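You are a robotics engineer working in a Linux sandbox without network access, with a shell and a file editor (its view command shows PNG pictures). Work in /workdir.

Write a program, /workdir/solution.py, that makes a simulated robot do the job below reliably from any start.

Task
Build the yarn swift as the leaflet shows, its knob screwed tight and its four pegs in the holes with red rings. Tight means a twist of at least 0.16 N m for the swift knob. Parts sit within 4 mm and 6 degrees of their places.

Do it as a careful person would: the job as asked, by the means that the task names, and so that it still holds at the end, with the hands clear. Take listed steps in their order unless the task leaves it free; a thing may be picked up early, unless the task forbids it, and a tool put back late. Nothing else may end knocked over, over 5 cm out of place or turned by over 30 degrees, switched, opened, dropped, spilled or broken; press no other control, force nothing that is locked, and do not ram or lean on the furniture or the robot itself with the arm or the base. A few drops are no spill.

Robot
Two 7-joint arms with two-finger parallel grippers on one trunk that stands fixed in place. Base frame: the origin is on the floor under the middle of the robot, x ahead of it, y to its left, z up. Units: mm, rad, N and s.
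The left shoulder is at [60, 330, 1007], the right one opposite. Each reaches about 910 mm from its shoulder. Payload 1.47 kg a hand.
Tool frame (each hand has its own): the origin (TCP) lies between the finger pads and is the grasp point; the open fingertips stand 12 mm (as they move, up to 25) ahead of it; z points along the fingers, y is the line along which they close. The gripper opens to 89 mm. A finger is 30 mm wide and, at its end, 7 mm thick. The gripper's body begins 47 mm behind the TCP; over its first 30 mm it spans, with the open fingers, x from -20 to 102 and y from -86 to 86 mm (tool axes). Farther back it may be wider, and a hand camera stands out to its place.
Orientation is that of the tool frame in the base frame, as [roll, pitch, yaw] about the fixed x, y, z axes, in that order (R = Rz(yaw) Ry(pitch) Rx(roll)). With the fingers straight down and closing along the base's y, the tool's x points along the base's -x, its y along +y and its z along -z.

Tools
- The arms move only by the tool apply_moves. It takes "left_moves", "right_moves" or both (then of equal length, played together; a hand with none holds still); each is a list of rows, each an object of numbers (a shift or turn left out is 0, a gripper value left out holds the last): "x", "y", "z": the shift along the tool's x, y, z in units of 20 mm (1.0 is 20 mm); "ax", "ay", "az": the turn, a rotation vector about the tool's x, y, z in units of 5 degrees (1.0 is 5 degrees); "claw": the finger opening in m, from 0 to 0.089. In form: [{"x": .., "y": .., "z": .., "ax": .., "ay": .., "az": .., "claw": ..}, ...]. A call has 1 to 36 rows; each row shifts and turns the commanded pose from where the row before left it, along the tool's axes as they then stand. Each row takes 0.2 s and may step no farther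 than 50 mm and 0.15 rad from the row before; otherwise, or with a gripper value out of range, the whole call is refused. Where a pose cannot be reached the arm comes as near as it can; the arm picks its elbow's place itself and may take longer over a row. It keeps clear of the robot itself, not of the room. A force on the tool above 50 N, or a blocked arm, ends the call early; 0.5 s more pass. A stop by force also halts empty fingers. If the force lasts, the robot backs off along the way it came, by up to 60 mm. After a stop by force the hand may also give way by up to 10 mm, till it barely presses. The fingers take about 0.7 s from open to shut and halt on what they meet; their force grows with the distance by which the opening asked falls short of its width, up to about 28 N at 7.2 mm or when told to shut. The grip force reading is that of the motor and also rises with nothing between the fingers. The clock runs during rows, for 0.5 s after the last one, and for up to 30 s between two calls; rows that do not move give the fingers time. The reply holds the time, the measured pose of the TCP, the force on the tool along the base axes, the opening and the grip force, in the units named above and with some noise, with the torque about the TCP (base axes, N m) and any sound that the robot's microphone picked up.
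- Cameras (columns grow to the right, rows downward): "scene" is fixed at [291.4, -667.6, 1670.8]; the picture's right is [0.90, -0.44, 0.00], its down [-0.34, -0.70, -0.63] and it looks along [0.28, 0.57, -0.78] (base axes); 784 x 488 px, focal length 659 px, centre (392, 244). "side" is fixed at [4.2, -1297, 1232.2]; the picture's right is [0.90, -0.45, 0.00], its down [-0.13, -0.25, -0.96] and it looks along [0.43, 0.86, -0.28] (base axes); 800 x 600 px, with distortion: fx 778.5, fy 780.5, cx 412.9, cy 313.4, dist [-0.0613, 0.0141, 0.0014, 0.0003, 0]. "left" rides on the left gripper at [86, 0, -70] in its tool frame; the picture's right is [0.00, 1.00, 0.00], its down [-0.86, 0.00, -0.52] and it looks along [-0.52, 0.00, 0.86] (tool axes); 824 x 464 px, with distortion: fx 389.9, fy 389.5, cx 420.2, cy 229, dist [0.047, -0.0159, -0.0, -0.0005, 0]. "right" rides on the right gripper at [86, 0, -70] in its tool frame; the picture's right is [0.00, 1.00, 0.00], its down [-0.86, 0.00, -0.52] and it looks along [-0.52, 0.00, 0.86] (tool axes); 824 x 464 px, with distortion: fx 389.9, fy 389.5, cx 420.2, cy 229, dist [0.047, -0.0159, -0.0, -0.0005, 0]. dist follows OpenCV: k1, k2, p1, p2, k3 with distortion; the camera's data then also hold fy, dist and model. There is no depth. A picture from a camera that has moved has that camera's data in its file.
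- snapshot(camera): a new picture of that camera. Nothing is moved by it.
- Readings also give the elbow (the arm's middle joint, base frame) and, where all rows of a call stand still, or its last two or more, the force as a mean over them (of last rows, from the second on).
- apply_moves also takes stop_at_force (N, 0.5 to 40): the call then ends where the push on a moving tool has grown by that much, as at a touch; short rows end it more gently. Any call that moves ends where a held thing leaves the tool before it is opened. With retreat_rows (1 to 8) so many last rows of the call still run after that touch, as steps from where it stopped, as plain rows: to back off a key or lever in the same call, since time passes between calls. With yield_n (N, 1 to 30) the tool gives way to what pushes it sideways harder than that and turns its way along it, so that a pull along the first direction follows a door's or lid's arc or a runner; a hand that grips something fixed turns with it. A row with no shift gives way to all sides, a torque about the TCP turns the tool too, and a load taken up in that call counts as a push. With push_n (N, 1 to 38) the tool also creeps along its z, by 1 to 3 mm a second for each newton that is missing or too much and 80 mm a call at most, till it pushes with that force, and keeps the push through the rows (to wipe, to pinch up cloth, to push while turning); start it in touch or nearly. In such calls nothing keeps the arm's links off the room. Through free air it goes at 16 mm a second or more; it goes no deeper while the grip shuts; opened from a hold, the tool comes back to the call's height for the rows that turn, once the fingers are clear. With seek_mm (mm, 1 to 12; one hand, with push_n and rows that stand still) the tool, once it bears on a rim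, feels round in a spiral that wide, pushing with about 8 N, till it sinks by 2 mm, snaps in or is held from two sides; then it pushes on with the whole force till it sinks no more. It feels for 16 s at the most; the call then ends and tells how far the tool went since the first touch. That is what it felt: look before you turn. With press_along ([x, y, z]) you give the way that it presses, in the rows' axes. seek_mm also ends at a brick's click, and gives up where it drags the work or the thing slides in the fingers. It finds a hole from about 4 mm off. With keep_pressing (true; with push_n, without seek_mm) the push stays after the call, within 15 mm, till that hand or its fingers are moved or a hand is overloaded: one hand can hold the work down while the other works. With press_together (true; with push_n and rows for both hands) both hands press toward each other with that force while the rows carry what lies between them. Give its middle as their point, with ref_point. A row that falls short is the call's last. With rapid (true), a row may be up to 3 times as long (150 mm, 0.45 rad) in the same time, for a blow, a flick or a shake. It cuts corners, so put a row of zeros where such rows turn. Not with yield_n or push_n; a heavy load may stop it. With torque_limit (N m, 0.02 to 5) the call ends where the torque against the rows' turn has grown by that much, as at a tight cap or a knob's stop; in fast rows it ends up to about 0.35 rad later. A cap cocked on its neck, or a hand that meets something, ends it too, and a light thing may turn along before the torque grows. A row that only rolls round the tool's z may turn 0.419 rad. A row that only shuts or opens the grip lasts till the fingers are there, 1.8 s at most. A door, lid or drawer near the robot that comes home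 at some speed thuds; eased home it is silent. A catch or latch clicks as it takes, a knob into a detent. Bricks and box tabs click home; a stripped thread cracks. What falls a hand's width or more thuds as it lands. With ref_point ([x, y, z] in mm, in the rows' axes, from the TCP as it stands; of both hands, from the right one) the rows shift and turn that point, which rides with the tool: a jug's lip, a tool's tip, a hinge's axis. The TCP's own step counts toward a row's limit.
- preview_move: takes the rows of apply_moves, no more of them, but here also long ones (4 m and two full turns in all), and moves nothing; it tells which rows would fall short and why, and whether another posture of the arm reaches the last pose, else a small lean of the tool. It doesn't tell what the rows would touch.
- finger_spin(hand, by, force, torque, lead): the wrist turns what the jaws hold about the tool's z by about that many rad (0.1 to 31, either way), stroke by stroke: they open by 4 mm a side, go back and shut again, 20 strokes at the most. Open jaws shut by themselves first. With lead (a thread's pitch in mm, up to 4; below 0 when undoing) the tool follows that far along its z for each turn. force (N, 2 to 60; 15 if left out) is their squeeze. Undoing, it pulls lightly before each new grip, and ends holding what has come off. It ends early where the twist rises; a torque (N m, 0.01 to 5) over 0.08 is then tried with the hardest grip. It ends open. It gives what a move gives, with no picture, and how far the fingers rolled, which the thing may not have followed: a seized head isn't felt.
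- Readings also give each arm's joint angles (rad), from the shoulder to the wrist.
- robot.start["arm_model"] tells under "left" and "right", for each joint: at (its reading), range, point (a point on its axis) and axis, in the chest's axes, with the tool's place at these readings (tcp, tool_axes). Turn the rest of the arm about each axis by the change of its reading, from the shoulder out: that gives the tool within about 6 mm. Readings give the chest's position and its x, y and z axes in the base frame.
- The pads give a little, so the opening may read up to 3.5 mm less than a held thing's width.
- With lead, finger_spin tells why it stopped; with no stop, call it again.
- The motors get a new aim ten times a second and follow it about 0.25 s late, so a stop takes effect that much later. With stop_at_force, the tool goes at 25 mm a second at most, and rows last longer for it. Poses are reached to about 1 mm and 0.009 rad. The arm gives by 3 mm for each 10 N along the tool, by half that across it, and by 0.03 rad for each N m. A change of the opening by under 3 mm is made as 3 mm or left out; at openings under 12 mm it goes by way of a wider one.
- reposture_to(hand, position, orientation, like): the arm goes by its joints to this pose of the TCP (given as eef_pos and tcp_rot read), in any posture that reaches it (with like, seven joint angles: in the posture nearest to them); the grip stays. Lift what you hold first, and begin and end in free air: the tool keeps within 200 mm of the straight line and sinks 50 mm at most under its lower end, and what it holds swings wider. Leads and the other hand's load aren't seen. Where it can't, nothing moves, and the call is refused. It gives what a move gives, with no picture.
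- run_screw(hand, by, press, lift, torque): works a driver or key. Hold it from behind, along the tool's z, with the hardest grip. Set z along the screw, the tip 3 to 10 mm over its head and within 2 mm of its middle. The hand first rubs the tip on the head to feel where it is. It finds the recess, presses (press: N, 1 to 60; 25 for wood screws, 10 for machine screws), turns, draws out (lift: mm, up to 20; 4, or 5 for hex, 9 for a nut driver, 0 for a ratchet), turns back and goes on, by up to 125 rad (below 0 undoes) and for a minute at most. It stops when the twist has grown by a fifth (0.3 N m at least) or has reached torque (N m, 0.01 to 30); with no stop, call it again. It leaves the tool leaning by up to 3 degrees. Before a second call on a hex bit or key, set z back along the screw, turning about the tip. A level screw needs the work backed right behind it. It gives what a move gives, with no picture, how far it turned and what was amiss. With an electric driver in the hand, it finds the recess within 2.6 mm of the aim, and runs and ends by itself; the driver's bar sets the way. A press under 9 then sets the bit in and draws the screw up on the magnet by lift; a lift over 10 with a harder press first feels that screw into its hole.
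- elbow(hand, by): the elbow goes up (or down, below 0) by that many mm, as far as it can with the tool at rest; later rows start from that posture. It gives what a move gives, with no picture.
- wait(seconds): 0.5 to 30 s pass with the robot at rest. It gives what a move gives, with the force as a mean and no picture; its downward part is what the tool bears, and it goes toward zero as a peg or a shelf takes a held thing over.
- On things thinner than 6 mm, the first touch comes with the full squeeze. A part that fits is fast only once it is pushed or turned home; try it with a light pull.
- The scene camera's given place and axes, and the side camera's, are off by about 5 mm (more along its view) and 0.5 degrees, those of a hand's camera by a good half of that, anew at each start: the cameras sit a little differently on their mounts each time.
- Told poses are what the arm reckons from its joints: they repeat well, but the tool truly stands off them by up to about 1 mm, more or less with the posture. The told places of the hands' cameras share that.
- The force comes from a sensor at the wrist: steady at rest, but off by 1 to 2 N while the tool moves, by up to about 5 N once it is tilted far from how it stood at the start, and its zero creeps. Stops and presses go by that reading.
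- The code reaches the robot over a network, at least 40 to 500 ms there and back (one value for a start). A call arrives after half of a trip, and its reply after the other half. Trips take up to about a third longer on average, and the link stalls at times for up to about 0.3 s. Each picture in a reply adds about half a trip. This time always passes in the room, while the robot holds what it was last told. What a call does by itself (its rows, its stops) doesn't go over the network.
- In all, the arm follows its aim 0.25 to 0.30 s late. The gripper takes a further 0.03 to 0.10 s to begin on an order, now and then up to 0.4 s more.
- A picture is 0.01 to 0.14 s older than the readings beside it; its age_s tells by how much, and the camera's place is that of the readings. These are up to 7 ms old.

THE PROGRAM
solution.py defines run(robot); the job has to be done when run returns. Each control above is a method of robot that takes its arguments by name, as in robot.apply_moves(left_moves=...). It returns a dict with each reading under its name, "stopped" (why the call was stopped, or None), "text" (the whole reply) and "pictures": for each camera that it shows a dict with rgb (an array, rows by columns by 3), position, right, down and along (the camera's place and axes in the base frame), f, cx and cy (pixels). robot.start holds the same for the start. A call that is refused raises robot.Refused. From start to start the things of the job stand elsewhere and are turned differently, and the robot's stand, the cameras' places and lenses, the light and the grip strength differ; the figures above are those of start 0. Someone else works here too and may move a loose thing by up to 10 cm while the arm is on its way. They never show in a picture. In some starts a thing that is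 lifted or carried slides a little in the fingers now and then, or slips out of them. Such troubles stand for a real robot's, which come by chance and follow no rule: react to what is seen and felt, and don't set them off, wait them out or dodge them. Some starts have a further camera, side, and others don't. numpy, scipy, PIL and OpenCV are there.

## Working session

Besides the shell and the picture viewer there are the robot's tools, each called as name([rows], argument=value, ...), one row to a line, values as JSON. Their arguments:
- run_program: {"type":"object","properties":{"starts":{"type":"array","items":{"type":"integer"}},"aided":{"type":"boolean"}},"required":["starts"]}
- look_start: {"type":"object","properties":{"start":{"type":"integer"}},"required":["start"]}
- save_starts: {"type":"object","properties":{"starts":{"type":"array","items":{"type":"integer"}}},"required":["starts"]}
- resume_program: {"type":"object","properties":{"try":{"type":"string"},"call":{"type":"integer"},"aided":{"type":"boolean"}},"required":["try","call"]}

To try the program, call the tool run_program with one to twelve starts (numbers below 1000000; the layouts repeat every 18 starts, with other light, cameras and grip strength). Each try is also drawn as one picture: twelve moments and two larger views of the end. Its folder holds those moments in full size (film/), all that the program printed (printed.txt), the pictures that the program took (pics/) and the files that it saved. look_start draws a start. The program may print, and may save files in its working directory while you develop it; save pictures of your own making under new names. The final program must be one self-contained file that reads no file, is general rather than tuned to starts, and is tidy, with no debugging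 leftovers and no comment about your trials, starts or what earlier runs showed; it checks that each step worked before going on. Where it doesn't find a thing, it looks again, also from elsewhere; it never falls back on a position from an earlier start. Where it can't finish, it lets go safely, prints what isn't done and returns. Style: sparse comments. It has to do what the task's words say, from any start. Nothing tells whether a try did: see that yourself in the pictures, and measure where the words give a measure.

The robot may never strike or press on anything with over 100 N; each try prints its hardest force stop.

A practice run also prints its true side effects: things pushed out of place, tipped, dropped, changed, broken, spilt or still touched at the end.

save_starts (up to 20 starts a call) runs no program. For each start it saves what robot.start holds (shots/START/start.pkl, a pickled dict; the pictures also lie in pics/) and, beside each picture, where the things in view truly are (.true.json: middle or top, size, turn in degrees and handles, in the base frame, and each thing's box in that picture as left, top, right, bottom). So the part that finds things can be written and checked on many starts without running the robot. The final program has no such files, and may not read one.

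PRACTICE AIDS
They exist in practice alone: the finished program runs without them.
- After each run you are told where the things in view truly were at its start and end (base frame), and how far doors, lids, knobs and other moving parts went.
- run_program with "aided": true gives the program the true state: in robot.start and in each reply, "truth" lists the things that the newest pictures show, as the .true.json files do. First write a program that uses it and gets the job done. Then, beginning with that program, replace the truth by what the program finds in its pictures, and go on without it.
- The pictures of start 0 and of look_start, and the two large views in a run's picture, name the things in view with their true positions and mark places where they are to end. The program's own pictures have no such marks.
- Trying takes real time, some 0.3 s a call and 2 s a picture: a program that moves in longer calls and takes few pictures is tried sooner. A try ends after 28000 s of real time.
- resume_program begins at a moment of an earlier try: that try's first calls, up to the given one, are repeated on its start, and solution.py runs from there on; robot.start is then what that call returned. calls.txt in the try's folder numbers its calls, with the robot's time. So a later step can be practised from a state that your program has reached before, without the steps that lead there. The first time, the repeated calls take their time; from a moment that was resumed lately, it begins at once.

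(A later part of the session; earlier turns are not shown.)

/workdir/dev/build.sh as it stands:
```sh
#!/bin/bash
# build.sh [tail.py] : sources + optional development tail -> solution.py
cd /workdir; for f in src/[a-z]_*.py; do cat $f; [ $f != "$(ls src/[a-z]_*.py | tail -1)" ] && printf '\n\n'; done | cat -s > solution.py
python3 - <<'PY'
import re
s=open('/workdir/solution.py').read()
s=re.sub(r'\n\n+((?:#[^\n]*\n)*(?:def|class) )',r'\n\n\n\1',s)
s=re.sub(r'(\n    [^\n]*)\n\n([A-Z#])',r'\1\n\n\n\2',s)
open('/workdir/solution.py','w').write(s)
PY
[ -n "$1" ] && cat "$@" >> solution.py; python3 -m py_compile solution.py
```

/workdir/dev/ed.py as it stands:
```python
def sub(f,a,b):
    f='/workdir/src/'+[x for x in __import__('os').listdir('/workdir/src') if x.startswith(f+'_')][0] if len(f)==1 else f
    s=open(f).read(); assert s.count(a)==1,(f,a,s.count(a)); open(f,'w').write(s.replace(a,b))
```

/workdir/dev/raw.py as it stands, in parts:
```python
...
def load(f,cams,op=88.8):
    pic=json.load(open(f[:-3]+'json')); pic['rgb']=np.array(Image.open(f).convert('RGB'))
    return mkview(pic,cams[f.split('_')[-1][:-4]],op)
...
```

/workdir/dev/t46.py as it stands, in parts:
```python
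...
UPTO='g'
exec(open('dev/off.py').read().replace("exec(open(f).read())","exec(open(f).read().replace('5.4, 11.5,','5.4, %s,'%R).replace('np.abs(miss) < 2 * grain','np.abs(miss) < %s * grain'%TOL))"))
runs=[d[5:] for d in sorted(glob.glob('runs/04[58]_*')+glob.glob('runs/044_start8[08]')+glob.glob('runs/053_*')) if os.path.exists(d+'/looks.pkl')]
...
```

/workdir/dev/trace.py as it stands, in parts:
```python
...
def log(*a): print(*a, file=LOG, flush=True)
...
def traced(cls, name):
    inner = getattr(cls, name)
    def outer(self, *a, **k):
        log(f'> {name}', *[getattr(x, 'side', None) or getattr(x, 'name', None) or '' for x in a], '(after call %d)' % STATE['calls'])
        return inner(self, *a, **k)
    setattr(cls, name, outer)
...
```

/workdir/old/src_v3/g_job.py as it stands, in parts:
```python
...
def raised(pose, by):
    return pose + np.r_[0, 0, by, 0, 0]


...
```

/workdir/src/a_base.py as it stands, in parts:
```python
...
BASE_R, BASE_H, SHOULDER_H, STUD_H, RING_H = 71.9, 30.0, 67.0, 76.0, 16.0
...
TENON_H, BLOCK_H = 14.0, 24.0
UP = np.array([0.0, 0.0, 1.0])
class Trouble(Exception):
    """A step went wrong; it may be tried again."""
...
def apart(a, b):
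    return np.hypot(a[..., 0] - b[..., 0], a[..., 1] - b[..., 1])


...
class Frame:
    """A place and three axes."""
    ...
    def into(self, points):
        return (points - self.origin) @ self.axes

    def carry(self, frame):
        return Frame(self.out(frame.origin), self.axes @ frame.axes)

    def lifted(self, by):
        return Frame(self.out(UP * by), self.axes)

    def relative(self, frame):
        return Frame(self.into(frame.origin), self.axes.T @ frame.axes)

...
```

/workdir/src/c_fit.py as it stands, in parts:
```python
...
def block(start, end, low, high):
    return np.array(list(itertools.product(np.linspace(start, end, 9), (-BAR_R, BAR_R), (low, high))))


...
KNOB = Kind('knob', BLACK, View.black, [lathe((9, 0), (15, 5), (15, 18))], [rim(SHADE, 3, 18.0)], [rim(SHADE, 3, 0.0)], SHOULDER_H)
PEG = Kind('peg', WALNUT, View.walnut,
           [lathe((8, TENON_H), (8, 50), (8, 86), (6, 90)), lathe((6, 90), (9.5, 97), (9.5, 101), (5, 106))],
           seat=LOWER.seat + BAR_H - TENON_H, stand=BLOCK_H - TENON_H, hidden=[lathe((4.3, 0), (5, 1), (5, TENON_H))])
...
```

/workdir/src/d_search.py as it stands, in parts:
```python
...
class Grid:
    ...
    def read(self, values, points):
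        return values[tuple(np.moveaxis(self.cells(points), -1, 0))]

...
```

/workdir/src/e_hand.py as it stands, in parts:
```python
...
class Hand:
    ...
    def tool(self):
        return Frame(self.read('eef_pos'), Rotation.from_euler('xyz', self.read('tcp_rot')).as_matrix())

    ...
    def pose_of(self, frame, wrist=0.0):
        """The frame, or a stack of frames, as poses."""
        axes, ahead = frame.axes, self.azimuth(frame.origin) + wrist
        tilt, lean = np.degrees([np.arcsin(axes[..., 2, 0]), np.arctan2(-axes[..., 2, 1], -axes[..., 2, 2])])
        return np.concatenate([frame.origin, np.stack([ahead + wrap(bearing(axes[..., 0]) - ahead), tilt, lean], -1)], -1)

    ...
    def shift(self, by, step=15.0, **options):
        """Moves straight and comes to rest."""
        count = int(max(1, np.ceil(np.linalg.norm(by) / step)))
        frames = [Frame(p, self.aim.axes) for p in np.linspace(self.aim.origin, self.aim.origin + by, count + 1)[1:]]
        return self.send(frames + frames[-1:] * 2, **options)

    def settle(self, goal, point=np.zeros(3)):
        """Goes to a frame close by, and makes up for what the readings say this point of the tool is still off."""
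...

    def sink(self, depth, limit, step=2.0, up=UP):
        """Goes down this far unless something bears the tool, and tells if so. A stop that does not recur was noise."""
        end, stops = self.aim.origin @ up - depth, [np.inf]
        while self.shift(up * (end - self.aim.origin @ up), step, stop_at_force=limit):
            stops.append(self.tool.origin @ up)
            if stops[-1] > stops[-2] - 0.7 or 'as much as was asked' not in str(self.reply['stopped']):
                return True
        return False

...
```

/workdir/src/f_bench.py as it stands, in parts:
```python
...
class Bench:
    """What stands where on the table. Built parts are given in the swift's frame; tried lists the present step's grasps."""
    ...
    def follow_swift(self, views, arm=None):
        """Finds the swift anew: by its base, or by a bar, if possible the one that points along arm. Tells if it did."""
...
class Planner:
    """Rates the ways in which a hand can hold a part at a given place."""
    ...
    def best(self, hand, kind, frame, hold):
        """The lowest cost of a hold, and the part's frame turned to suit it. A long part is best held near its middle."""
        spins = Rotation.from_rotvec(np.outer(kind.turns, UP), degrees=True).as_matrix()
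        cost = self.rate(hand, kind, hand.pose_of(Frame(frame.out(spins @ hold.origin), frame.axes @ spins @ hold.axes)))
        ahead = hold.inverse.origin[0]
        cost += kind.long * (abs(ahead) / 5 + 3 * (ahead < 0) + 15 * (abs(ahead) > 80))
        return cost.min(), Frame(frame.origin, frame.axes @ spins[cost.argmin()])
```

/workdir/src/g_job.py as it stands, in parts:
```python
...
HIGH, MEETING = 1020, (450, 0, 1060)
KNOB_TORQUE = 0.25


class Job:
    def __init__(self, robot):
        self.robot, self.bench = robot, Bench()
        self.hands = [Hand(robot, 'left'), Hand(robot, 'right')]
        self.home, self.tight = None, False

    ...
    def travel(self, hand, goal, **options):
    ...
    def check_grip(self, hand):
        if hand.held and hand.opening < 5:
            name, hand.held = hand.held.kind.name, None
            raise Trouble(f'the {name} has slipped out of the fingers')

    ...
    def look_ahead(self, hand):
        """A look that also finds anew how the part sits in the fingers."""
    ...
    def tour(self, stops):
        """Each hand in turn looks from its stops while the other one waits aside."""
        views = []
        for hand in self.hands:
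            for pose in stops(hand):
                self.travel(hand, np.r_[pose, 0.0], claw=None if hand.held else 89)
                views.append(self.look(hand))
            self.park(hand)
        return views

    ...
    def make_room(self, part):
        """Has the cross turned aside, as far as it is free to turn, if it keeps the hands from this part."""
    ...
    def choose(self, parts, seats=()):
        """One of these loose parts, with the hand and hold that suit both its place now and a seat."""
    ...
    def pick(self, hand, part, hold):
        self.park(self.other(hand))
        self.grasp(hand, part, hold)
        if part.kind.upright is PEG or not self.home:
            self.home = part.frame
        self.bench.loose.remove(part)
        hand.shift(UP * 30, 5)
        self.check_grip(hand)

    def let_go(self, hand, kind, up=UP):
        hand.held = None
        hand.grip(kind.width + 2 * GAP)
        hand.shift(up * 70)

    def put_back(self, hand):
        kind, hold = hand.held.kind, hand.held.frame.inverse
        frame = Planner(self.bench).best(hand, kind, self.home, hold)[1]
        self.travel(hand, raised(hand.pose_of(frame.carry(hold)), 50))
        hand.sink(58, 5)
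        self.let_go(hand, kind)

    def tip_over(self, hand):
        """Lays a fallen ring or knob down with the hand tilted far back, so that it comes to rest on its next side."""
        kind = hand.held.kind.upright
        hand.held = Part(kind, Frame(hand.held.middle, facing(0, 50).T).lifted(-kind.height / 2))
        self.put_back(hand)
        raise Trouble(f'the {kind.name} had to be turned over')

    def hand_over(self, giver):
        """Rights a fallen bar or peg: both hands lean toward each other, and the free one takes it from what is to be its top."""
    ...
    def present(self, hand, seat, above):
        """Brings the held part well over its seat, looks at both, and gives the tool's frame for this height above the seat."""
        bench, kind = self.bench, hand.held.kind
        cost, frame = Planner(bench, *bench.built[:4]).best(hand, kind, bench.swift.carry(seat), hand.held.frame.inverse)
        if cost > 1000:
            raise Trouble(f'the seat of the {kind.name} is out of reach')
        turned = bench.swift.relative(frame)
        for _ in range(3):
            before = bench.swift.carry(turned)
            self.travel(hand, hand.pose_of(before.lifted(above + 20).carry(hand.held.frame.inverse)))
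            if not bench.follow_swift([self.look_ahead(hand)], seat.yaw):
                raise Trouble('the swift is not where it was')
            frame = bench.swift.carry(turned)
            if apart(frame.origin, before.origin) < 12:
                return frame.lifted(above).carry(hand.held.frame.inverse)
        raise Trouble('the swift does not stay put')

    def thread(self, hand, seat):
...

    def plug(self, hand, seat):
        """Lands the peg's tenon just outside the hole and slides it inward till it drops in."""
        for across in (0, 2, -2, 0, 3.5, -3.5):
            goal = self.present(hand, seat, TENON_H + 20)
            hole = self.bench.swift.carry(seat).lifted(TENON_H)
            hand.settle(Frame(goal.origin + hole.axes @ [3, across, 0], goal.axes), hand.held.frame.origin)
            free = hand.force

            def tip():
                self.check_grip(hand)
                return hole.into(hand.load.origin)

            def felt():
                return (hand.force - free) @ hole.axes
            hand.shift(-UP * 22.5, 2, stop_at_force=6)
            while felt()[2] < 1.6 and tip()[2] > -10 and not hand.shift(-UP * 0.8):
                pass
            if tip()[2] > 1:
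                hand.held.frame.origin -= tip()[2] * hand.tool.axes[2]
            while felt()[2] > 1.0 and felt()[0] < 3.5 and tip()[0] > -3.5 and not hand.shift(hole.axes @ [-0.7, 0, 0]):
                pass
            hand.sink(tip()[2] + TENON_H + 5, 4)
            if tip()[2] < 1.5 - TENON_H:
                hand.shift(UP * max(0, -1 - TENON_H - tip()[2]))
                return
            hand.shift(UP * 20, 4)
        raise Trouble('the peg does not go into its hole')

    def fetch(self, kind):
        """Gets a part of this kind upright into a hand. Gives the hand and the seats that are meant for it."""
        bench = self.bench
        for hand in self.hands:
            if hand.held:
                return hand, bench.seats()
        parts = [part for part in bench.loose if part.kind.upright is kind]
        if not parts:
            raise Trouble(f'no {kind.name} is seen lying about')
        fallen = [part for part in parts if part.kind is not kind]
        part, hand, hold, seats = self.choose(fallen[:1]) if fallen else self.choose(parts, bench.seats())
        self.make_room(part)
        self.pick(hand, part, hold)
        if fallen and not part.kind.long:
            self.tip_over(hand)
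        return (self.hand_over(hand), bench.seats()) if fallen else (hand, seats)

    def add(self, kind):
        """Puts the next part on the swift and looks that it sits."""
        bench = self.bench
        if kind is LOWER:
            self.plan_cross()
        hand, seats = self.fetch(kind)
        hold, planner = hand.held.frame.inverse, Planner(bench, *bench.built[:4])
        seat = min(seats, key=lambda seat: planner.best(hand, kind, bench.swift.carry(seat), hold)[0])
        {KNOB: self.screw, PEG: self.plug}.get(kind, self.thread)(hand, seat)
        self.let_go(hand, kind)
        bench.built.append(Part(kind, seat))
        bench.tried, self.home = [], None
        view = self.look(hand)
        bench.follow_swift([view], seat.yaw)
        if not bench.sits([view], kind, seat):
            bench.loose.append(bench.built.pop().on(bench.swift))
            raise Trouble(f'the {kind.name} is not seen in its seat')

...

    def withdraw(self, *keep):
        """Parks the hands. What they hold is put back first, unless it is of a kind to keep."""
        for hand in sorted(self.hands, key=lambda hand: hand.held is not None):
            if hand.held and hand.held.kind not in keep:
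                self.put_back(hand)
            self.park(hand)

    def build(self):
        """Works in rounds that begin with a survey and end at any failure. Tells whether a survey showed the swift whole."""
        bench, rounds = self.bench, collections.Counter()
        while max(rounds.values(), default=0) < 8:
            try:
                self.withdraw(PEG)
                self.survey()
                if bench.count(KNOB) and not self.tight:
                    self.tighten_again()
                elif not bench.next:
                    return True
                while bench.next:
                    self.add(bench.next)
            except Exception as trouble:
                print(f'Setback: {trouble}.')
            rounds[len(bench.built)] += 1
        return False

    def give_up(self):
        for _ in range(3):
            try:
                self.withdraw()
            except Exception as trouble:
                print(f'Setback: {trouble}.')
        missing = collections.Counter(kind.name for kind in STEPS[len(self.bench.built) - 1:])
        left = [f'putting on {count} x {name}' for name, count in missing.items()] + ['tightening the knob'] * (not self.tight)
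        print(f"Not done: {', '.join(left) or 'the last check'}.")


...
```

```bash
cd /workdir && cat dev/ed.py && python3 - <<'E'
exec(open('dev/ed.py').read())
sub('a',"5.4, 11.5,","5.4, 11.1,")
sub('g',"KNOB_TORQUE = 0.25\n","KNOB_TORQUE = 0.25\nACROSS = (0, 2, -2, 0, 3.5, -3.5)\n")
sub('g',"self.home, self.tight = None, False","self.home, self.socket, self.tight = None, None, False")
sub('g',"claw=None if hand.held else 89)","claw=89)")
sub('g',"""            self.home = part.frame
        self.bench.loose.remove(part)""","""            self.home = part.frame
        if part.kind is PEG:
            self.socket = hand.load
        self.bench.loose.remove(part)""")
sub('g',"""        kind, hold = hand.held.kind, hand.held.frame.inverse
        frame = Planner(self.bench).best(hand, kind, self.home, hold)[1]
        self.travel(hand, raised(hand.pose_of(frame.carry(hold)), 50))
        hand.sink(58, 5)
        self.let_go(hand, kind)
""","""        \"\"\"Sets the held part down where it was taken from; an upright peg goes into the hole in its block.\"\"\"
        kind, hold = hand.held.kind, hand.held.frame.inverse
        socket = self.socket if kind is PEG else None
        frame = socket or Planner(self.bench).best(hand, kind, self.home, hold)[1]
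        self.travel(hand, raised(hand.pose_of(frame.carry(hold)), 50))
        if not (socket and any(self.slide_in(hand, socket, socket, across) for across in ACROSS)):
            hand.sink(58, 5)
        self.let_go(hand, kind)
""")
sub('g',"""        \"\"\"Brings the held part well over its seat, looks at both, and gives the tool's frame for this height above the seat.\"\"\"""",
"""        \"\"\"Brings the held part well over its seat and looks at both, if need be from higher up. Gives the part's goal frame.\"\"\"""")
sub('g',"""        turned = bench.swift.relative(frame)
        for _ in range(3):
            before = bench.swift.carry(turned)
            self.travel(hand, hand.pose_of(before.lifted(above + 20).carry(hand.held.frame.inverse)))
            if not bench.follow_swift([self.look_ahead(hand)], seat.yaw):
                raise Trouble('the swift is not where it was')
            frame = bench.swift.carry(turned)
            if apart(frame.origin, before.origin) < 12:
                return frame.lifted(above).carry(hand.held.frame.inverse)
        raise Trouble('the swift does not stay put')
""","""        turned, height = bench.swift.relative(frame), above + 20
        for _ in range(4):
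            before = bench.swift.carry(turned)
            self.travel(hand, hand.pose_of(before.lifted(height).carry(hand.held.frame.inverse)))
            found = bench.follow_swift([self.look_ahead(hand)], seat.yaw)
            frame = bench.swift.carry(turned)
            if found and apart(frame.origin, before.origin) < 12:
                return frame.lifted(above)
            height = above + 20 if found else height + 35
        raise Trouble('the swift is not where it was')
""")
E
grep -n "present(" src/g_job.py
```

```text
def sub(f,a,b):
    f='/workdir/src/'+[x for x in __import__('os').listdir('/workdir/src') if x.startswith(f+'_')][0] if len(f)==1 else f
    s=open(f).read(); assert s.count(a)==1,(f,a,s.count(a)); open(f,'w').write(s.replace(a,b))
248:    def present(self, hand, seat, above):
269:            hand.settle(self.present(hand, seat, STUD_H + 5 - kind.seat), hand.held.frame.origin)
282:            hand.settle(self.present(hand, seat, STUD_H + 8 - KNOB.seat), hand.held.frame.origin)
311:            goal = self.present(hand, seat, TENON_H + 20)
```

```bash
cd /workdir && python3 - <<'E'
exec(open('dev/ed.py').read())
sub('e',"""    def sink(self, depth""","""    def bring(self, goal):
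        \"\"\"Settles with the held part at this frame.\"\"\"
        self.settle(goal.carry(self.held.frame.inverse), self.held.frame.origin)

    def sink(self, depth""")
sub('g',"""        \"\"\"Brings the held part well over its seat and looks at both, if need be from higher up. Gives the part's goal frame.\"\"\"""",
"""        \"\"\"Looks at the held part and its seat, from higher up if need be. Gives the part's frame this far above the seat.\"\"\"""")
sub('g',"hand.settle(self.present(hand, seat, STUD_H + 5 - kind.seat), hand.held.frame.origin)","hand.bring(self.present(hand, seat, STUD_H + 5 - kind.seat))")
sub('g',"hand.settle(self.present(hand, seat, STUD_H + 8 - KNOB.seat), hand.held.frame.origin)","hand.bring(self.present(hand, seat, STUD_H + 8 - KNOB.seat))")
sub('g',"self.slide_in(hand, socket, socket, across)","self.slide_in(hand, socket.lifted(TENON_H + 20), socket, across)")
s=open('src/g_job.py').read()
a=s.index("    def plug(self"); b=s.index("    def add(self")
s=s[:a]+'''    def slide_in(self, hand, start, seat, across):
        """Lands the peg's tenon just outside the hole and slides it inward till it drops in. Tells whether it did."""
        hole = seat.lifted(TENON_H)
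        hand.bring(Frame(start.origin + hole.axes @ [3, across, 0], start.axes))
        free = hand.force

        def tip():
            self.check_grip(hand)
            return hole.into(hand.load.origin)

        def felt():
            return (hand.force - free) @ hole.axes
        hand.shift(-UP * 22.5, 2, stop_at_force=6)
        while felt()[2] < 1.6 and tip()[2] > -10 and not hand.shift(-UP * 0.8):
            pass
        if tip()[2] > 1:
            hand.held.frame.origin -= tip()[2] * hand.tool.axes[2]
        while felt()[2] > 1.0 and felt()[0] < 3.5 and tip()[0] > -3.5 and not hand.shift(hole.axes @ [-0.7, 0, 0]):
            pass
        hand.sink(tip()[2] + TENON_H + 5, 4)
        if tip()[2] < 1.5 - TENON_H:
            hand.shift(UP * max(0, -1 - TENON_H - tip()[2]))
            return True
        hand.shift(UP * 20, 4)
        return False

    def plug(self, hand, seat):
        for across in ACROSS:
            start = self.present(hand, seat, TENON_H + 20)
            if self.slide_in(hand, start, self.bench.swift.carry(seat), across):
                return
        raise Trouble('the peg does not go into its hole')

    def fetch(self, kind):
        """Gets a part of this kind upright into a hand. Gives the hand and the seats that are meant for it."""
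        bench = self.bench
        parts = [part for part in bench.loose if part.kind.upright is kind]
        if not parts:
            raise Trouble(f'no {kind.name} is seen lying about')
        fallen = [part for part in parts if part.kind is not kind]
        part, hand, hold, seats = self.choose(fallen[:1]) if fallen else self.choose(parts, bench.seats())
        self.make_room(part)
        self.pick(hand, part, hold)
        if fallen and not part.kind.long:
            self.tip_over(hand)
        return (self.hand_over(hand), bench.seats()) if fallen else (hand, seats)

'''+s[b:]
open('src/g_job.py','w').write(s)
sub('g','''    def withdraw(self, *keep):
        """Parks the hands. What they hold is put back first, unless it is of a kind to keep."""''','''    def withdraw(self):
        """Parks the hands. What they hold is put back first."""''')
sub('g',"if hand.held and hand.held.kind not in keep:","if hand.held:")
sub('g',"self.withdraw(PEG)","self.withdraw()")
E
diff -r old/src_v9 src | head -150; awk 'length>131' src/*.py
cat > dev/x16.py <<'E'


# ---- development: every peg is refused once at its seat (all looks fail), the next time only the first look fails ----
_follow = Bench.follow_swift
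FAKE = dict(n=0)
def follow_swift(self, views, arm=None):
    held = any(h.held and h.held.kind is PEG for h in JOB.hands)
    if held and len(views) == 1:
        FAKE['n'] += 1
        k = FAKE.setdefault(len(self.built), FAKE['n'])
        if FAKE['n'] - k < (6 if len(self.built) % 2 else 5):
            keep = self.swift; log('    fake miss; really', _follow(self, views, arm)); self.swift = keep
            return False
    return _follow(self, views, arm)
Bench.follow_swift = follow_swift
traced(Job, 'slide_in')
E
dev/build.sh dev/trace.py dev/x16.py
```

```text
diff -r old/src_v9/a_base.py src/a_base.py
16c16
< HOLE_R, MARK_R, GREEN, RED, BLUE = 5.4, 11.5, 85.0, 117.0, 149.0
---
> HOLE_R, MARK_R, GREEN, RED, BLUE = 5.4, 11.1, 85.0, 117.0, 149.0
diff -r old/src_v9/e_hand.py src/e_hand.py
128a129,132
>     def bring(self, goal):
>         """Settles with the held part at this frame."""
>         self.settle(goal.carry(self.held.frame.inverse), self.held.frame.origin)
> 
diff -r old/src_v9/g_job.py src/g_job.py
3a4
> ACROSS = (0, 2, -2, 0, 3.5, -3.5)
10c11
<         self.home, self.tight = None, False
---
>         self.home, self.socket, self.tight = None, None, False
73c74
<                 self.travel(hand, np.r_[pose, 0.0], claw=None if hand.held else 89)
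---
>                 self.travel(hand, np.r_[pose, 0.0], claw=89)
197a199,200
>         if part.kind is PEG:
>             self.socket = hand.load
207a211
>         """Sets the held part down where it was taken from; an upright peg goes into the hole in its block."""
209c213,214
<         frame = Planner(self.bench).best(hand, kind, self.home, hold)[1]
---
>         socket = self.socket if kind is PEG else None
>         frame = socket or Planner(self.bench).best(hand, kind, self.home, hold)[1]
211c216,217
<         hand.sink(58, 5)
---
>         if not (socket and any(self.slide_in(hand, socket.lifted(TENON_H + 20), socket, across) for across in ACROSS)):
>             hand.sink(58, 5)
243c249
<         """Brings the held part well over its seat, looks at both, and gives the tool's frame for this height above the seat."""
---
>         """Looks at the held part and its seat, from higher up if need be. Gives the part's frame this far above the seat."""
248,249c254,255
<         turned = bench.swift.relative(frame)
<         for _ in range(3):
---
>         turned, height = bench.swift.relative(frame), above + 20
>         for _ in range(4):
251,253c257,258
<             self.travel(hand, hand.pose_of(before.lifted(above + 20).carry(hand.held.frame.inverse)))
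<             if not bench.follow_swift([self.look_ahead(hand)], seat.yaw):
<                 raise Trouble('the swift is not where it was')
---
>             self.travel(hand, hand.pose_of(before.lifted(height).carry(hand.held.frame.inverse)))
>             found = bench.follow_swift([self.look_ahead(hand)], seat.yaw)
255,257c260,263
<             if apart(frame.origin, before.origin) < 12:
<                 return frame.lifted(above).carry(hand.held.frame.inverse)
<         raise Trouble('the swift does not stay put')
---
>             if found and apart(frame.origin, before.origin) < 12:
>                 return frame.lifted(above)
>             height = above + 20 if found else height + 35
>         raise Trouble('the swift is not where it was')
263c269
<             hand.settle(self.present(hand, seat, STUD_H + 5 - kind.seat), hand.held.frame.origin)
---
>             hand.bring(self.present(hand, seat, STUD_H + 5 - kind.seat))
276c282
<             hand.settle(self.present(hand, seat, STUD_H + 8 - KNOB.seat), hand.held.frame.origin)
---
>             hand.bring(self.present(hand, seat, STUD_H + 8 - KNOB.seat))
301a308,333
>     def slide_in(self, hand, start, seat, across):
>         """Lands the peg's tenon just outside the hole and slides it inward till it drops in. Tells whether it did."""
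>         hole = seat.lifted(TENON_H)
>         hand.bring(Frame(start.origin + hole.axes @ [3, across, 0], start.axes))
>         free = hand.force
> 
>         def tip():
>             self.check_grip(hand)
>             return hole.into(hand.load.origin)
> 
>         def felt():
>             return (hand.force - free) @ hole.axes
>         hand.shift(-UP * 22.5, 2, stop_at_force=6)
>         while felt()[2] < 1.6 and tip()[2] > -10 and not hand.shift(-UP * 0.8):
>             pass
>         if tip()[2] > 1:
>             hand.held.frame.origin -= tip()[2] * hand.tool.axes[2]
>         while felt()[2] > 1.0 and felt()[0] < 3.5 and tip()[0] > -3.5 and not hand.shift(hole.axes @ [-0.7, 0, 0]):
>             pass
>         hand.sink(tip()[2] + TENON_H + 5, 4)
>         if tip()[2] < 1.5 - TENON_H:
>             hand.shift(UP * max(0, -1 - TENON_H - tip()[2]))
>             return True
>         hand.shift(UP * 20, 4)
>         return False
> 
303,325c335,337
<         """Lands the peg's tenon just outside the hole and slides it inward till it drops in."""
<         for across in (0, 2, -2, 0, 3.5, -3.5):
<             goal = self.present(hand, seat, TENON_H + 20)
<             hole = self.bench.swift.carry(seat).lifted(TENON_H)
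<             hand.settle(Frame(goal.origin + hole.axes @ [3, across, 0], goal.axes), hand.held.frame.origin)
<             free = hand.force
< 
<             def tip():
<                 self.check_grip(hand)
<                 return hole.into(hand.load.origin)
< 
<             def felt():
<                 return (hand.force - free) @ hole.axes
<             hand.shift(-UP * 22.5, 2, stop_at_force=6)
<             while felt()[2] < 1.6 and tip()[2] > -10 and not hand.shift(-UP * 0.8):
<                 pass
<             if tip()[2] > 1:
<                 hand.held.frame.origin -= tip()[2] * hand.tool.axes[2]
<             while felt()[2] > 1.0 and felt()[0] < 3.5 and tip()[0] > -3.5 and not hand.shift(hole.axes @ [-0.7, 0, 0]):
<                 pass
<             hand.sink(tip()[2] + TENON_H + 5, 4)
<             if tip()[2] < 1.5 - TENON_H:
<                 hand.shift(UP * max(0, -1 - TENON_H - tip()[2]))
---
>         for across in ACROSS:
>             start = self.present(hand, seat, TENON_H + 20)
>             if self.slide_in(hand, start, self.bench.swift.carry(seat), across):
327d338
<             hand.shift(UP * 20, 4)
333,335d343
<         for hand in self.hands:
<             if hand.held:
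<                 return hand, bench.seats()
371,372c379,380
<     def withdraw(self, *keep):
<         """Parks the hands. What they hold is put back first, unless it is of a kind to keep."""
---
>     def withdraw(self):
>         """Parks the hands. What they hold is put back first."""
374c382
<             if hand.held and hand.held.kind not in keep:
---
>             if hand.held:
383c391
<                 self.withdraw(PEG)
---
>                 self.withdraw()
```

run_program(starts=[125,110,116,124,127,114], aided=true)

```text
start 125: the program ran to its end; ended at 1248 s after 664 calls; force stops 0; side effects: none; picture: runs/054_start125/film.png
truly, at the start (base frame, mm): swift base middle [419.0, -134.0, 758.0], turned 79.0 degrees; bearing ring middle [519.0, 0.0, 728.0], turned 80.0 degrees; lower swift arm middle [544.0, 148.0, 730.0], turned 6.0 degrees; upper swift arm middle [540.0, -334.0, 730.0], turned -3.0 degrees; swift peg middle [610.0, 62.0, 783.0], turned -94.0 degrees; swift peg middle [674.0, 57.0, 783.0], turned -94.0 degrees; swift peg middle [620.0, -271.0, 783.0], turned -86.0 degrees; swift peg middle [684.0, -266.0, 783.0], turned -86.0 degrees; swift knob middle [640.0, -431.0, 729.0], turned -120.0 degrees; peg block middle [642.0, 59.0, 732.0], turned -94.0 degrees; peg block middle [652.0, -268.0, 732.0], turned -86.0 degrees; braiding stand leg middle [630.0, -521.0, 821.0], turned -90.0 degrees; braiding stand top middle [480.0, -555.0, 743.0], turned -90.0 degrees; braiding stand leg middle [690.0, -521.0, 821.0], turned -90.0 degrees; rest block middle [480.0, -555.0, 727.0], turned -90.0 degrees; braiding stand leg middle [630.0, -589.0, 821.0], turned -90.0 degrees
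truly, at the end (base frame, mm): swift base middle [419.0, -135.0, 758.0], turned 76.0 degrees; bearing ring middle [420.0, -135.0, 758.0], turned 67.0 degrees; lower swift arm middle [419.0, -135.0, 776.0], turned -46.0 degrees; upper swift arm middle [419.0, -135.0, 776.0], turned 45.0 degrees; swift peg middle [338.0, -50.0, 825.0], turned -170.0 degrees; swift peg middle [336.0, -217.0, 825.0], turned -100.0 degrees; swift peg middle [503.0, -53.0, 825.0], turned -19.0 degrees; swift peg middle [500.0, -219.0, 825.0], turned -33.0 degrees; swift knob middle [419.0, -135.0, 796.0], turned -110.0 degrees; braiding stand top middle [480.0, -555.0, 743.0], turned -90.0 degrees; braiding stand leg middle [630.0, -521.0, 821.0], turned -90.0 degrees; rest block middle [480.0, -555.0, 727.0], turned -90.0 degrees; braiding stand leg middle [630.0, -589.0, 821.0], turned -90.0 degrees; braiding stand leg middle [690.0, -521.0, 821.0], turned -90.0 degrees; braiding stand leg middle [690.0, -589.0, 821.0], turned -90.0 degrees; large counterweight middle [415.0, -730.0, 726.0], turned -90.0 degrees
Setback: the bearing ring is not between the fingers.
Setback: the swift is not where it was.
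Setback: the swift is not where it was.
Setback: the swift is not where it was.
Setback: the swift is not where it was.
The swift is built, its knob is tight and its four pegs are in the red-ringed holes.

start 110: the program ran to its end; ended at 1406 s after 682 calls; force stops 0; side effects: none; picture: runs/054_start110/film.png
truly, at the start (base frame, mm): swift base middle [633.0, -35.0, 758.0], turned 91.0 degrees; bearing ring middle [409.0, -25.0, 728.0], turned -122.0 degrees; lower swift arm middle [529.0, 255.0, 730.0], turned 3.0 degrees; upper swift arm middle [630.0, -305.0, 730.0], turned 2.0 degrees; swift peg middle [440.0, 56.0, 783.0], turned -67.0 degrees; swift peg middle [499.0, 82.0, 783.0], turned -67.0 degrees; swift peg middle [566.0, -152.0, 783.0], turned -92.0 degrees; swift peg middle [630.0, -154.0, 783.0], turned -92.0 degrees; swift knob middle [435.0, -146.0, 729.0], turned -111.0 degrees; peg block middle [470.0, 69.0, 732.0], turned -67.0 degrees; peg block middle [598.0, -153.0, 732.0], turned -92.0 degrees; braiding stand leg middle [630.0, -421.0, 821.0], turned -90.0 degrees; braiding stand top middle [480.0, -455.0, 743.0], turned -90.0 degrees; braiding stand leg middle [690.0, -421.0, 821.0], turned -90.0 degrees; rest block middle [480.0, -455.0, 727.0], turned -90.0 degrees; braiding stand leg middle [630.0, -489.0, 821.0], turned -90.0 degrees
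truly, at the end (base frame, mm): swift base middle [632.0, -36.0, 758.0], turned 90.0 degrees; bearing ring middle [632.0, -36.0, 758.0], turned 166.0 degrees; lower swift arm middle [633.0, -36.0, 776.0], turned -55.0 degrees; upper swift arm middle [633.0, -36.0, 776.0], turned 34.0 degrees; swift peg middle [566.0, 61.0, 825.0], turned -52.0 degrees; swift peg middle [536.0, -102.0, 825.0], turned -43.0 degrees; swift peg middle [700.0, -132.0, 825.0], turned -66.0 degrees; swift peg middle [729.0, 30.0, 825.0], turned -158.0 degrees; swift knob middle [632.0, -36.0, 796.0], turned -124.0 degrees; braiding stand top middle [480.0, -455.0, 743.0], turned -90.0 degrees; braiding stand leg middle [630.0, -489.0, 821.0], turned -90.0 degrees; braiding stand leg middle [630.0, -421.0, 821.0], turned -90.0 degrees; rest block middle [480.0, -455.0, 727.0], turned -90.0 degrees; large counterweight middle [415.0, -630.0, 726.0], turned -90.0 degrees; braiding stand leg middle [690.0, -489.0, 821.0], turned -90.0 degrees; braiding stand leg middle [690.0, -421.0, 821.0], turned -90.0 degrees
Setback: the bearing ring is not between the fingers.
Setback: the swift is not where it was.
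Setback: the swift is not where it was.
Setback: the swift is not where it was.
Setback: the swift is not where it was.
The swift is built, its knob is tight and its four pegs are in the red-ringed holes.

start 116: the program ran to its end; ended at 1421 s after 758 calls; force stops 0; side effects: none; picture: runs/054_start116/film.png
truly, at the start (base frame, mm): swift base middle [427.0, 6.0, 758.0], turned 179.0 degrees; bearing ring middle [453.0, -135.0, 728.0], turned -89.0 degrees; lower swift arm middle [598.0, 152.0, 730.0], turned 0.0 degrees; upper swift arm middle [524.0, -347.0, 730.0], turned 157.0 degrees; swift peg middle [563.0, -66.0, 783.0], turned -58.0 degrees; swift peg middle [617.0, -32.0, 783.0], turned -58.0 degrees; swift peg middle [458.0, -200.0, 783.0], turned -88.0 degrees; swift peg middle [522.0, -198.0, 783.0], turned -88.0 degrees; swift knob middle [639.0, -169.0, 729.0], turned -37.0 degrees; peg block middle [490.0, -199.0, 732.0], turned -88.0 degrees; peg block middle [590.0, -49.0, 732.0], turned -58.0 degrees; braiding stand leg middle [630.0, -521.0, 821.0], turned -90.0 degrees
truly, at the end (base frame, mm): swift base middle [427.0, 6.0, 758.0], turned 178.0 degrees; bearing ring middle [427.0, 6.0, 758.0], turned -128.0 degrees; lower swift arm middle [426.0, 7.0, 776.0], turned -66.0 degrees; upper swift arm middle [426.0, 6.0, 776.0], turned -156.0 degrees; swift peg middle [319.0, -40.0, 825.0], turned 35.0 degrees; swift peg middle [473.0, -101.0, 825.0], turned -78.0 degrees; swift peg middle [380.0, 114.0, 825.0], turned 174.0 degrees; swift peg middle [534.0, 53.0, 825.0], turned -15.0 degrees; swift knob middle [427.0, 6.0, 796.0], turned -4.0 degrees; braiding stand top middle [480.0, -555.0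, 743.0], turned -90.0 degrees; braiding stand leg middle [630.0, -521.0, 821.0], turned -90.0 degrees; rest block middle [480.0, -555.0, 727.0], turned -90.0 degrees; braiding stand leg middle [630.0, -589.0, 821.0], turned -90.0 degrees; braiding stand leg middle [690.0, -521.0, 821.0], turned -90.0 degrees; braiding stand leg middle [690.0, -589.0, 821.0], turned -90.0 degrees; large counterweight middle [415.0, -730.0, 726.0], turned -90.0 degrees
Setback: the swift is not where it was.
Setback: the swift is not where it was.
Setback: the swift is not where it was.
Setback: the swift is not where it was.
The swift is built, its knob is tight and its four pegs are in the red-ringed holes.

start 124: the program ran to its end; ended at 1392 s after 719 calls; force stops 0; side effects: none; picture: runs/054_start124/film.png
truly, at the start (base frame, mm): swift base middle [683.0, -1.0, 758.0], turned -80.0 degrees; bearing ring middle [524.0, 52.0, 728.0], turned -162.0 degrees; lower swift arm middle [648.0, 243.0, 730.0], turned 1.0 degrees; upper swift arm middle [646.0, -290.0, 730.0], turned 2.0 degrees; swift peg middle [584.0, 169.0, 783.0], turned -113.0 degrees; swift peg middle [643.0, 144.0, 783.0], turned -113.0 degrees; swift peg middle [680.0, -174.0, 783.0], turned -93.0 degrees; swift peg middle [743.0, -178.0, 783.0], turned -93.0 degrees; swift knob middle [503.0, -154.0, 729.0], turned -45.0 degrees; peg block middle [613.0, 156.0, 732.0], turned -113.0 degrees; peg block middle [712.0, -176.0, 732.0], turned -93.0 degrees; braiding stand top middle [580.0, -455.0, 743.0], turned -90.0 degrees; rest block middle [580.0, -455.0, 727.0], turned -90.0 degrees; braiding stand leg middle [730.0, -421.0, 821.0], turned -90.0 degrees
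truly, at the end (base frame, mm): swift base middle [683.0, -2.0, 758.0], turned -80.0 degrees; bearing ring middle [683.0, -2.0, 758.0], turned -164.0 degrees; lower swift arm middle [683.0, -2.0, 776.0], turned -126.0 degrees; upper swift arm middle [683.0, -2.0, 776.0], turned -36.0 degrees; swift peg middle [751.0, 93.0, 825.0], turned 175.0 degrees; swift peg middle [588.0, 67.0, 825.0], turned -85.0 degrees; swift peg middle [614.0, -96.0, 825.0], turned -25.0 degrees; swift peg middle [778.0, -70.0, 825.0], turned -130.0 degrees; swift knob middle [683.0, -2.0, 796.0], turned -40.0 degrees; braiding stand top middle [580.0, -455.0, 743.0], turned -90.0 degrees; rest block middle [580.0, -455.0, 727.0], turned -90.0 degrees; large counterweight middle [515.0, -630.0, 726.0], turned -90.0 degrees; braiding stand leg middle [730.0, -489.0, 821.0], turned -90.0 degrees; braiding stand leg middle [730.0, -421.0, 821.0], turned -90.0 degrees; braiding stand leg middle [790.0, -489.0, 821.0], turned -90.0 degrees
Setback: the swift is not where it was.
Setback: the swift is not where it was.
Setback: the swift is not where it was.
Setback: the swift is not where it was.
The swift is built, its knob is tight and its four pegs are in the red-ringed holes.

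start 127: the program ran to its end; ended at 1683 s after 933 calls; force stops 0; side effects: none; picture: runs/054_start127/film.png
truly, at the start (base frame, mm): swift base middle [543.0, -128.0, 758.0], turned -10.0 degrees; bearing ring middle [343.0, -21.0, 728.0], turned -171.0 degrees; lower swift arm middle [472.0, 112.0, 730.0], turned 2.0 degrees; upper swift arm middle [538.0, -397.0, 730.0], turned -180.0 degrees; swift peg middle [441.0, 13.0, 783.0], turned -74.0 degrees; swift peg middle [502.0, 31.0, 783.0], turned -74.0 degrees; swift peg middle [465.0, -289.0, 783.0], turned -86.0 degrees; swift peg middle [528.0, -285.0, 783.0], turned -86.0 degrees; swift knob middle [361.0, -319.0, 729.0], turned 53.0 degrees; peg block middle [471.0, 22.0, 732.0], turned -74.0 degrees; peg block middle [497.0, -287.0, 732.0], turned -86.0 degrees; braiding stand leg middle [580.0, -571.0, 821.0], turned -90.0 degrees; braiding stand leg middle [640.0, -571.0, 821.0], turned -90.0 degrees; braiding stand top middle [430.0, -605.0, 743.0], turned -90.0 degrees; rest block middle [430.0, -605.0, 727.0], turned -90.0 degrees; braiding stand leg middle [580.0, -639.0, 821.0], turned -90.0 degrees
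truly, at the end (base frame, mm): swift base middle [543.0, -128.0, 758.0], turned -10.0 degrees; bearing ring middle [543.0, -128.0, 758.0], turned -101.0 degrees; lower swift arm middle [543.0, -128.0, 776.0], turned -75.0 degrees; upper swift arm middle [543.0, -128.0, 776.0], turned -165.0 degrees; swift peg middle [430.0, -158.0, 825.0], turned -66.0 degrees; swift peg middle [656.0, -98.0, 825.0], turned -86.0 degrees; swift peg middle [573.0, -242.0, 825.0], turned 153.0 degrees; swift peg middle [514.0, -15.0, 825.0], turned -41.0 degrees; swift knob middle [543.0, -128.0, 796.0], turned 93.0 degrees; braiding stand leg middle [580.0, -571.0, 821.0], turned -90.0 degrees; braiding stand top middle [431.0, -592.0, 743.0], turned -88.0 degrees; braiding stand leg middle [580.0, -639.0, 821.0], turned -90.0 degrees; braiding stand leg middle [640.0, -571.0, 821.0], turned -90.0 degrees; rest block middle [430.0, -610.0, 727.0], turned -90.0 degrees; braiding stand leg middle [640.0, -639.0, 821.0], turned -90.0 degrees; peg block middle [496.0, -287.0, 732.0], turned -85.0 degrees
Setback: the swift is not where it was.
Setback: the swift is not where it was.
Setback: the swift is not where it was.
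Setback: the cross had to be turned aside.
Setback: the swift is not where it was.
Setback: the peg is not between the fingers.
The swift is built, its knob is tight and its four pegs are in the red-ringed holes.

start 114: the program ran to its end; ended at 1128 s after 575 calls; force stops 0; side effects: none; picture: runs/054_start114/film.png
truly, at the start (base frame, mm): swift base middle [472.0, -66.0, 758.0], turned -89.0 degrees; bearing ring middle [610.0, -35.0, 728.0], turned 104.0 degrees; lower swift arm middle [526.0, 219.0, 730.0], turned 179.0 degrees; upper swift arm middle [483.0, -318.0, 730.0], turned -20.0 degrees; swift peg middle [571.0, 130.0, 783.0], turned -126.0 degrees; swift peg middle [623.0, 93.0, 783.0], turned -126.0 degrees; swift peg middle [475.0, -187.0, 783.0], turned -95.0 degrees; swift peg middle [539.0, -192.0, 783.0], turned -95.0 degrees; swift knob middle [603.0, -106.0, 729.0], turned 20.0 degrees; peg block middle [507.0, -190.0, 732.0], turned -95.0 degrees; peg block middle [597.0, 112.0, 732.0], turned -126.0 degrees; braiding stand leg middle [580.0, -471.0, 821.0], turned -90.0 degrees; braiding stand leg middle [640.0, -471.0, 821.0], turned -90.0 degrees; braiding stand top middle [430.0, -505.0, 743.0], turned -90.0 degrees; rest block middle [430.0, -505.0, 727.0], turned -90.0 degrees; braiding stand leg middle [580.0, -539.0, 821.0], turned -90.0 degrees
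truly, at the end (base frame, mm): swift base middle [472.0, -66.0, 758.0], turned -89.0 degrees; bearing ring middle [473.0, -66.0, 758.0], turned 135.0 degrees; lower swift arm middle [472.0, -66.0, 776.0], turned 151.0 degrees; upper swift arm middle [472.0, -66.0, 776.0], turned 60.0 degrees; swift peg middle [571.0, 130.0, 783.0], turned -126.0 degrees; swift peg middle [623.0, 93.0, 783.0], turned -126.0 degrees; swift peg middle [489.0, -143.0, 741.0], turned 132.0 degrees; swift peg middle [538.0, -192.0, 783.0], turned -94.0 degrees; swift knob middle [472.0, -66.0, 796.0], turned 3.0 degrees; braiding stand leg middle [580.0, -471.0, 821.0], turned -90.0 degrees; braiding stand leg middle [580.0, -539.0, 821.0], turned -90.0 degrees; braiding stand top middle [430.0, -505.0, 743.0], turned -90.0 degrees; rest block middle [430.0, -505.0, 727.0], turned -90.0 degrees; braiding stand leg middle [640.0, -471.0, 821.0], turned -90.0 degrees; braiding stand leg middle [640.0, -539.0, 821.0], turned -90.0 degrees; leg block middle [610.0, -505.0, 733.0], turned -90.0 degrees
Setback: the swift is not where it was.
Setback: the cross had to be turned aside.
Setback: the peg is not between the fingers.
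Setback: the peg is not between the fingers.
Setback: the peg is not between the fingers.
Setback: the peg is not where it was.
Setback: the peg is not between the fingers.
Setback: the peg is not between the fingers.
Not done: putting on 4 x peg.
```

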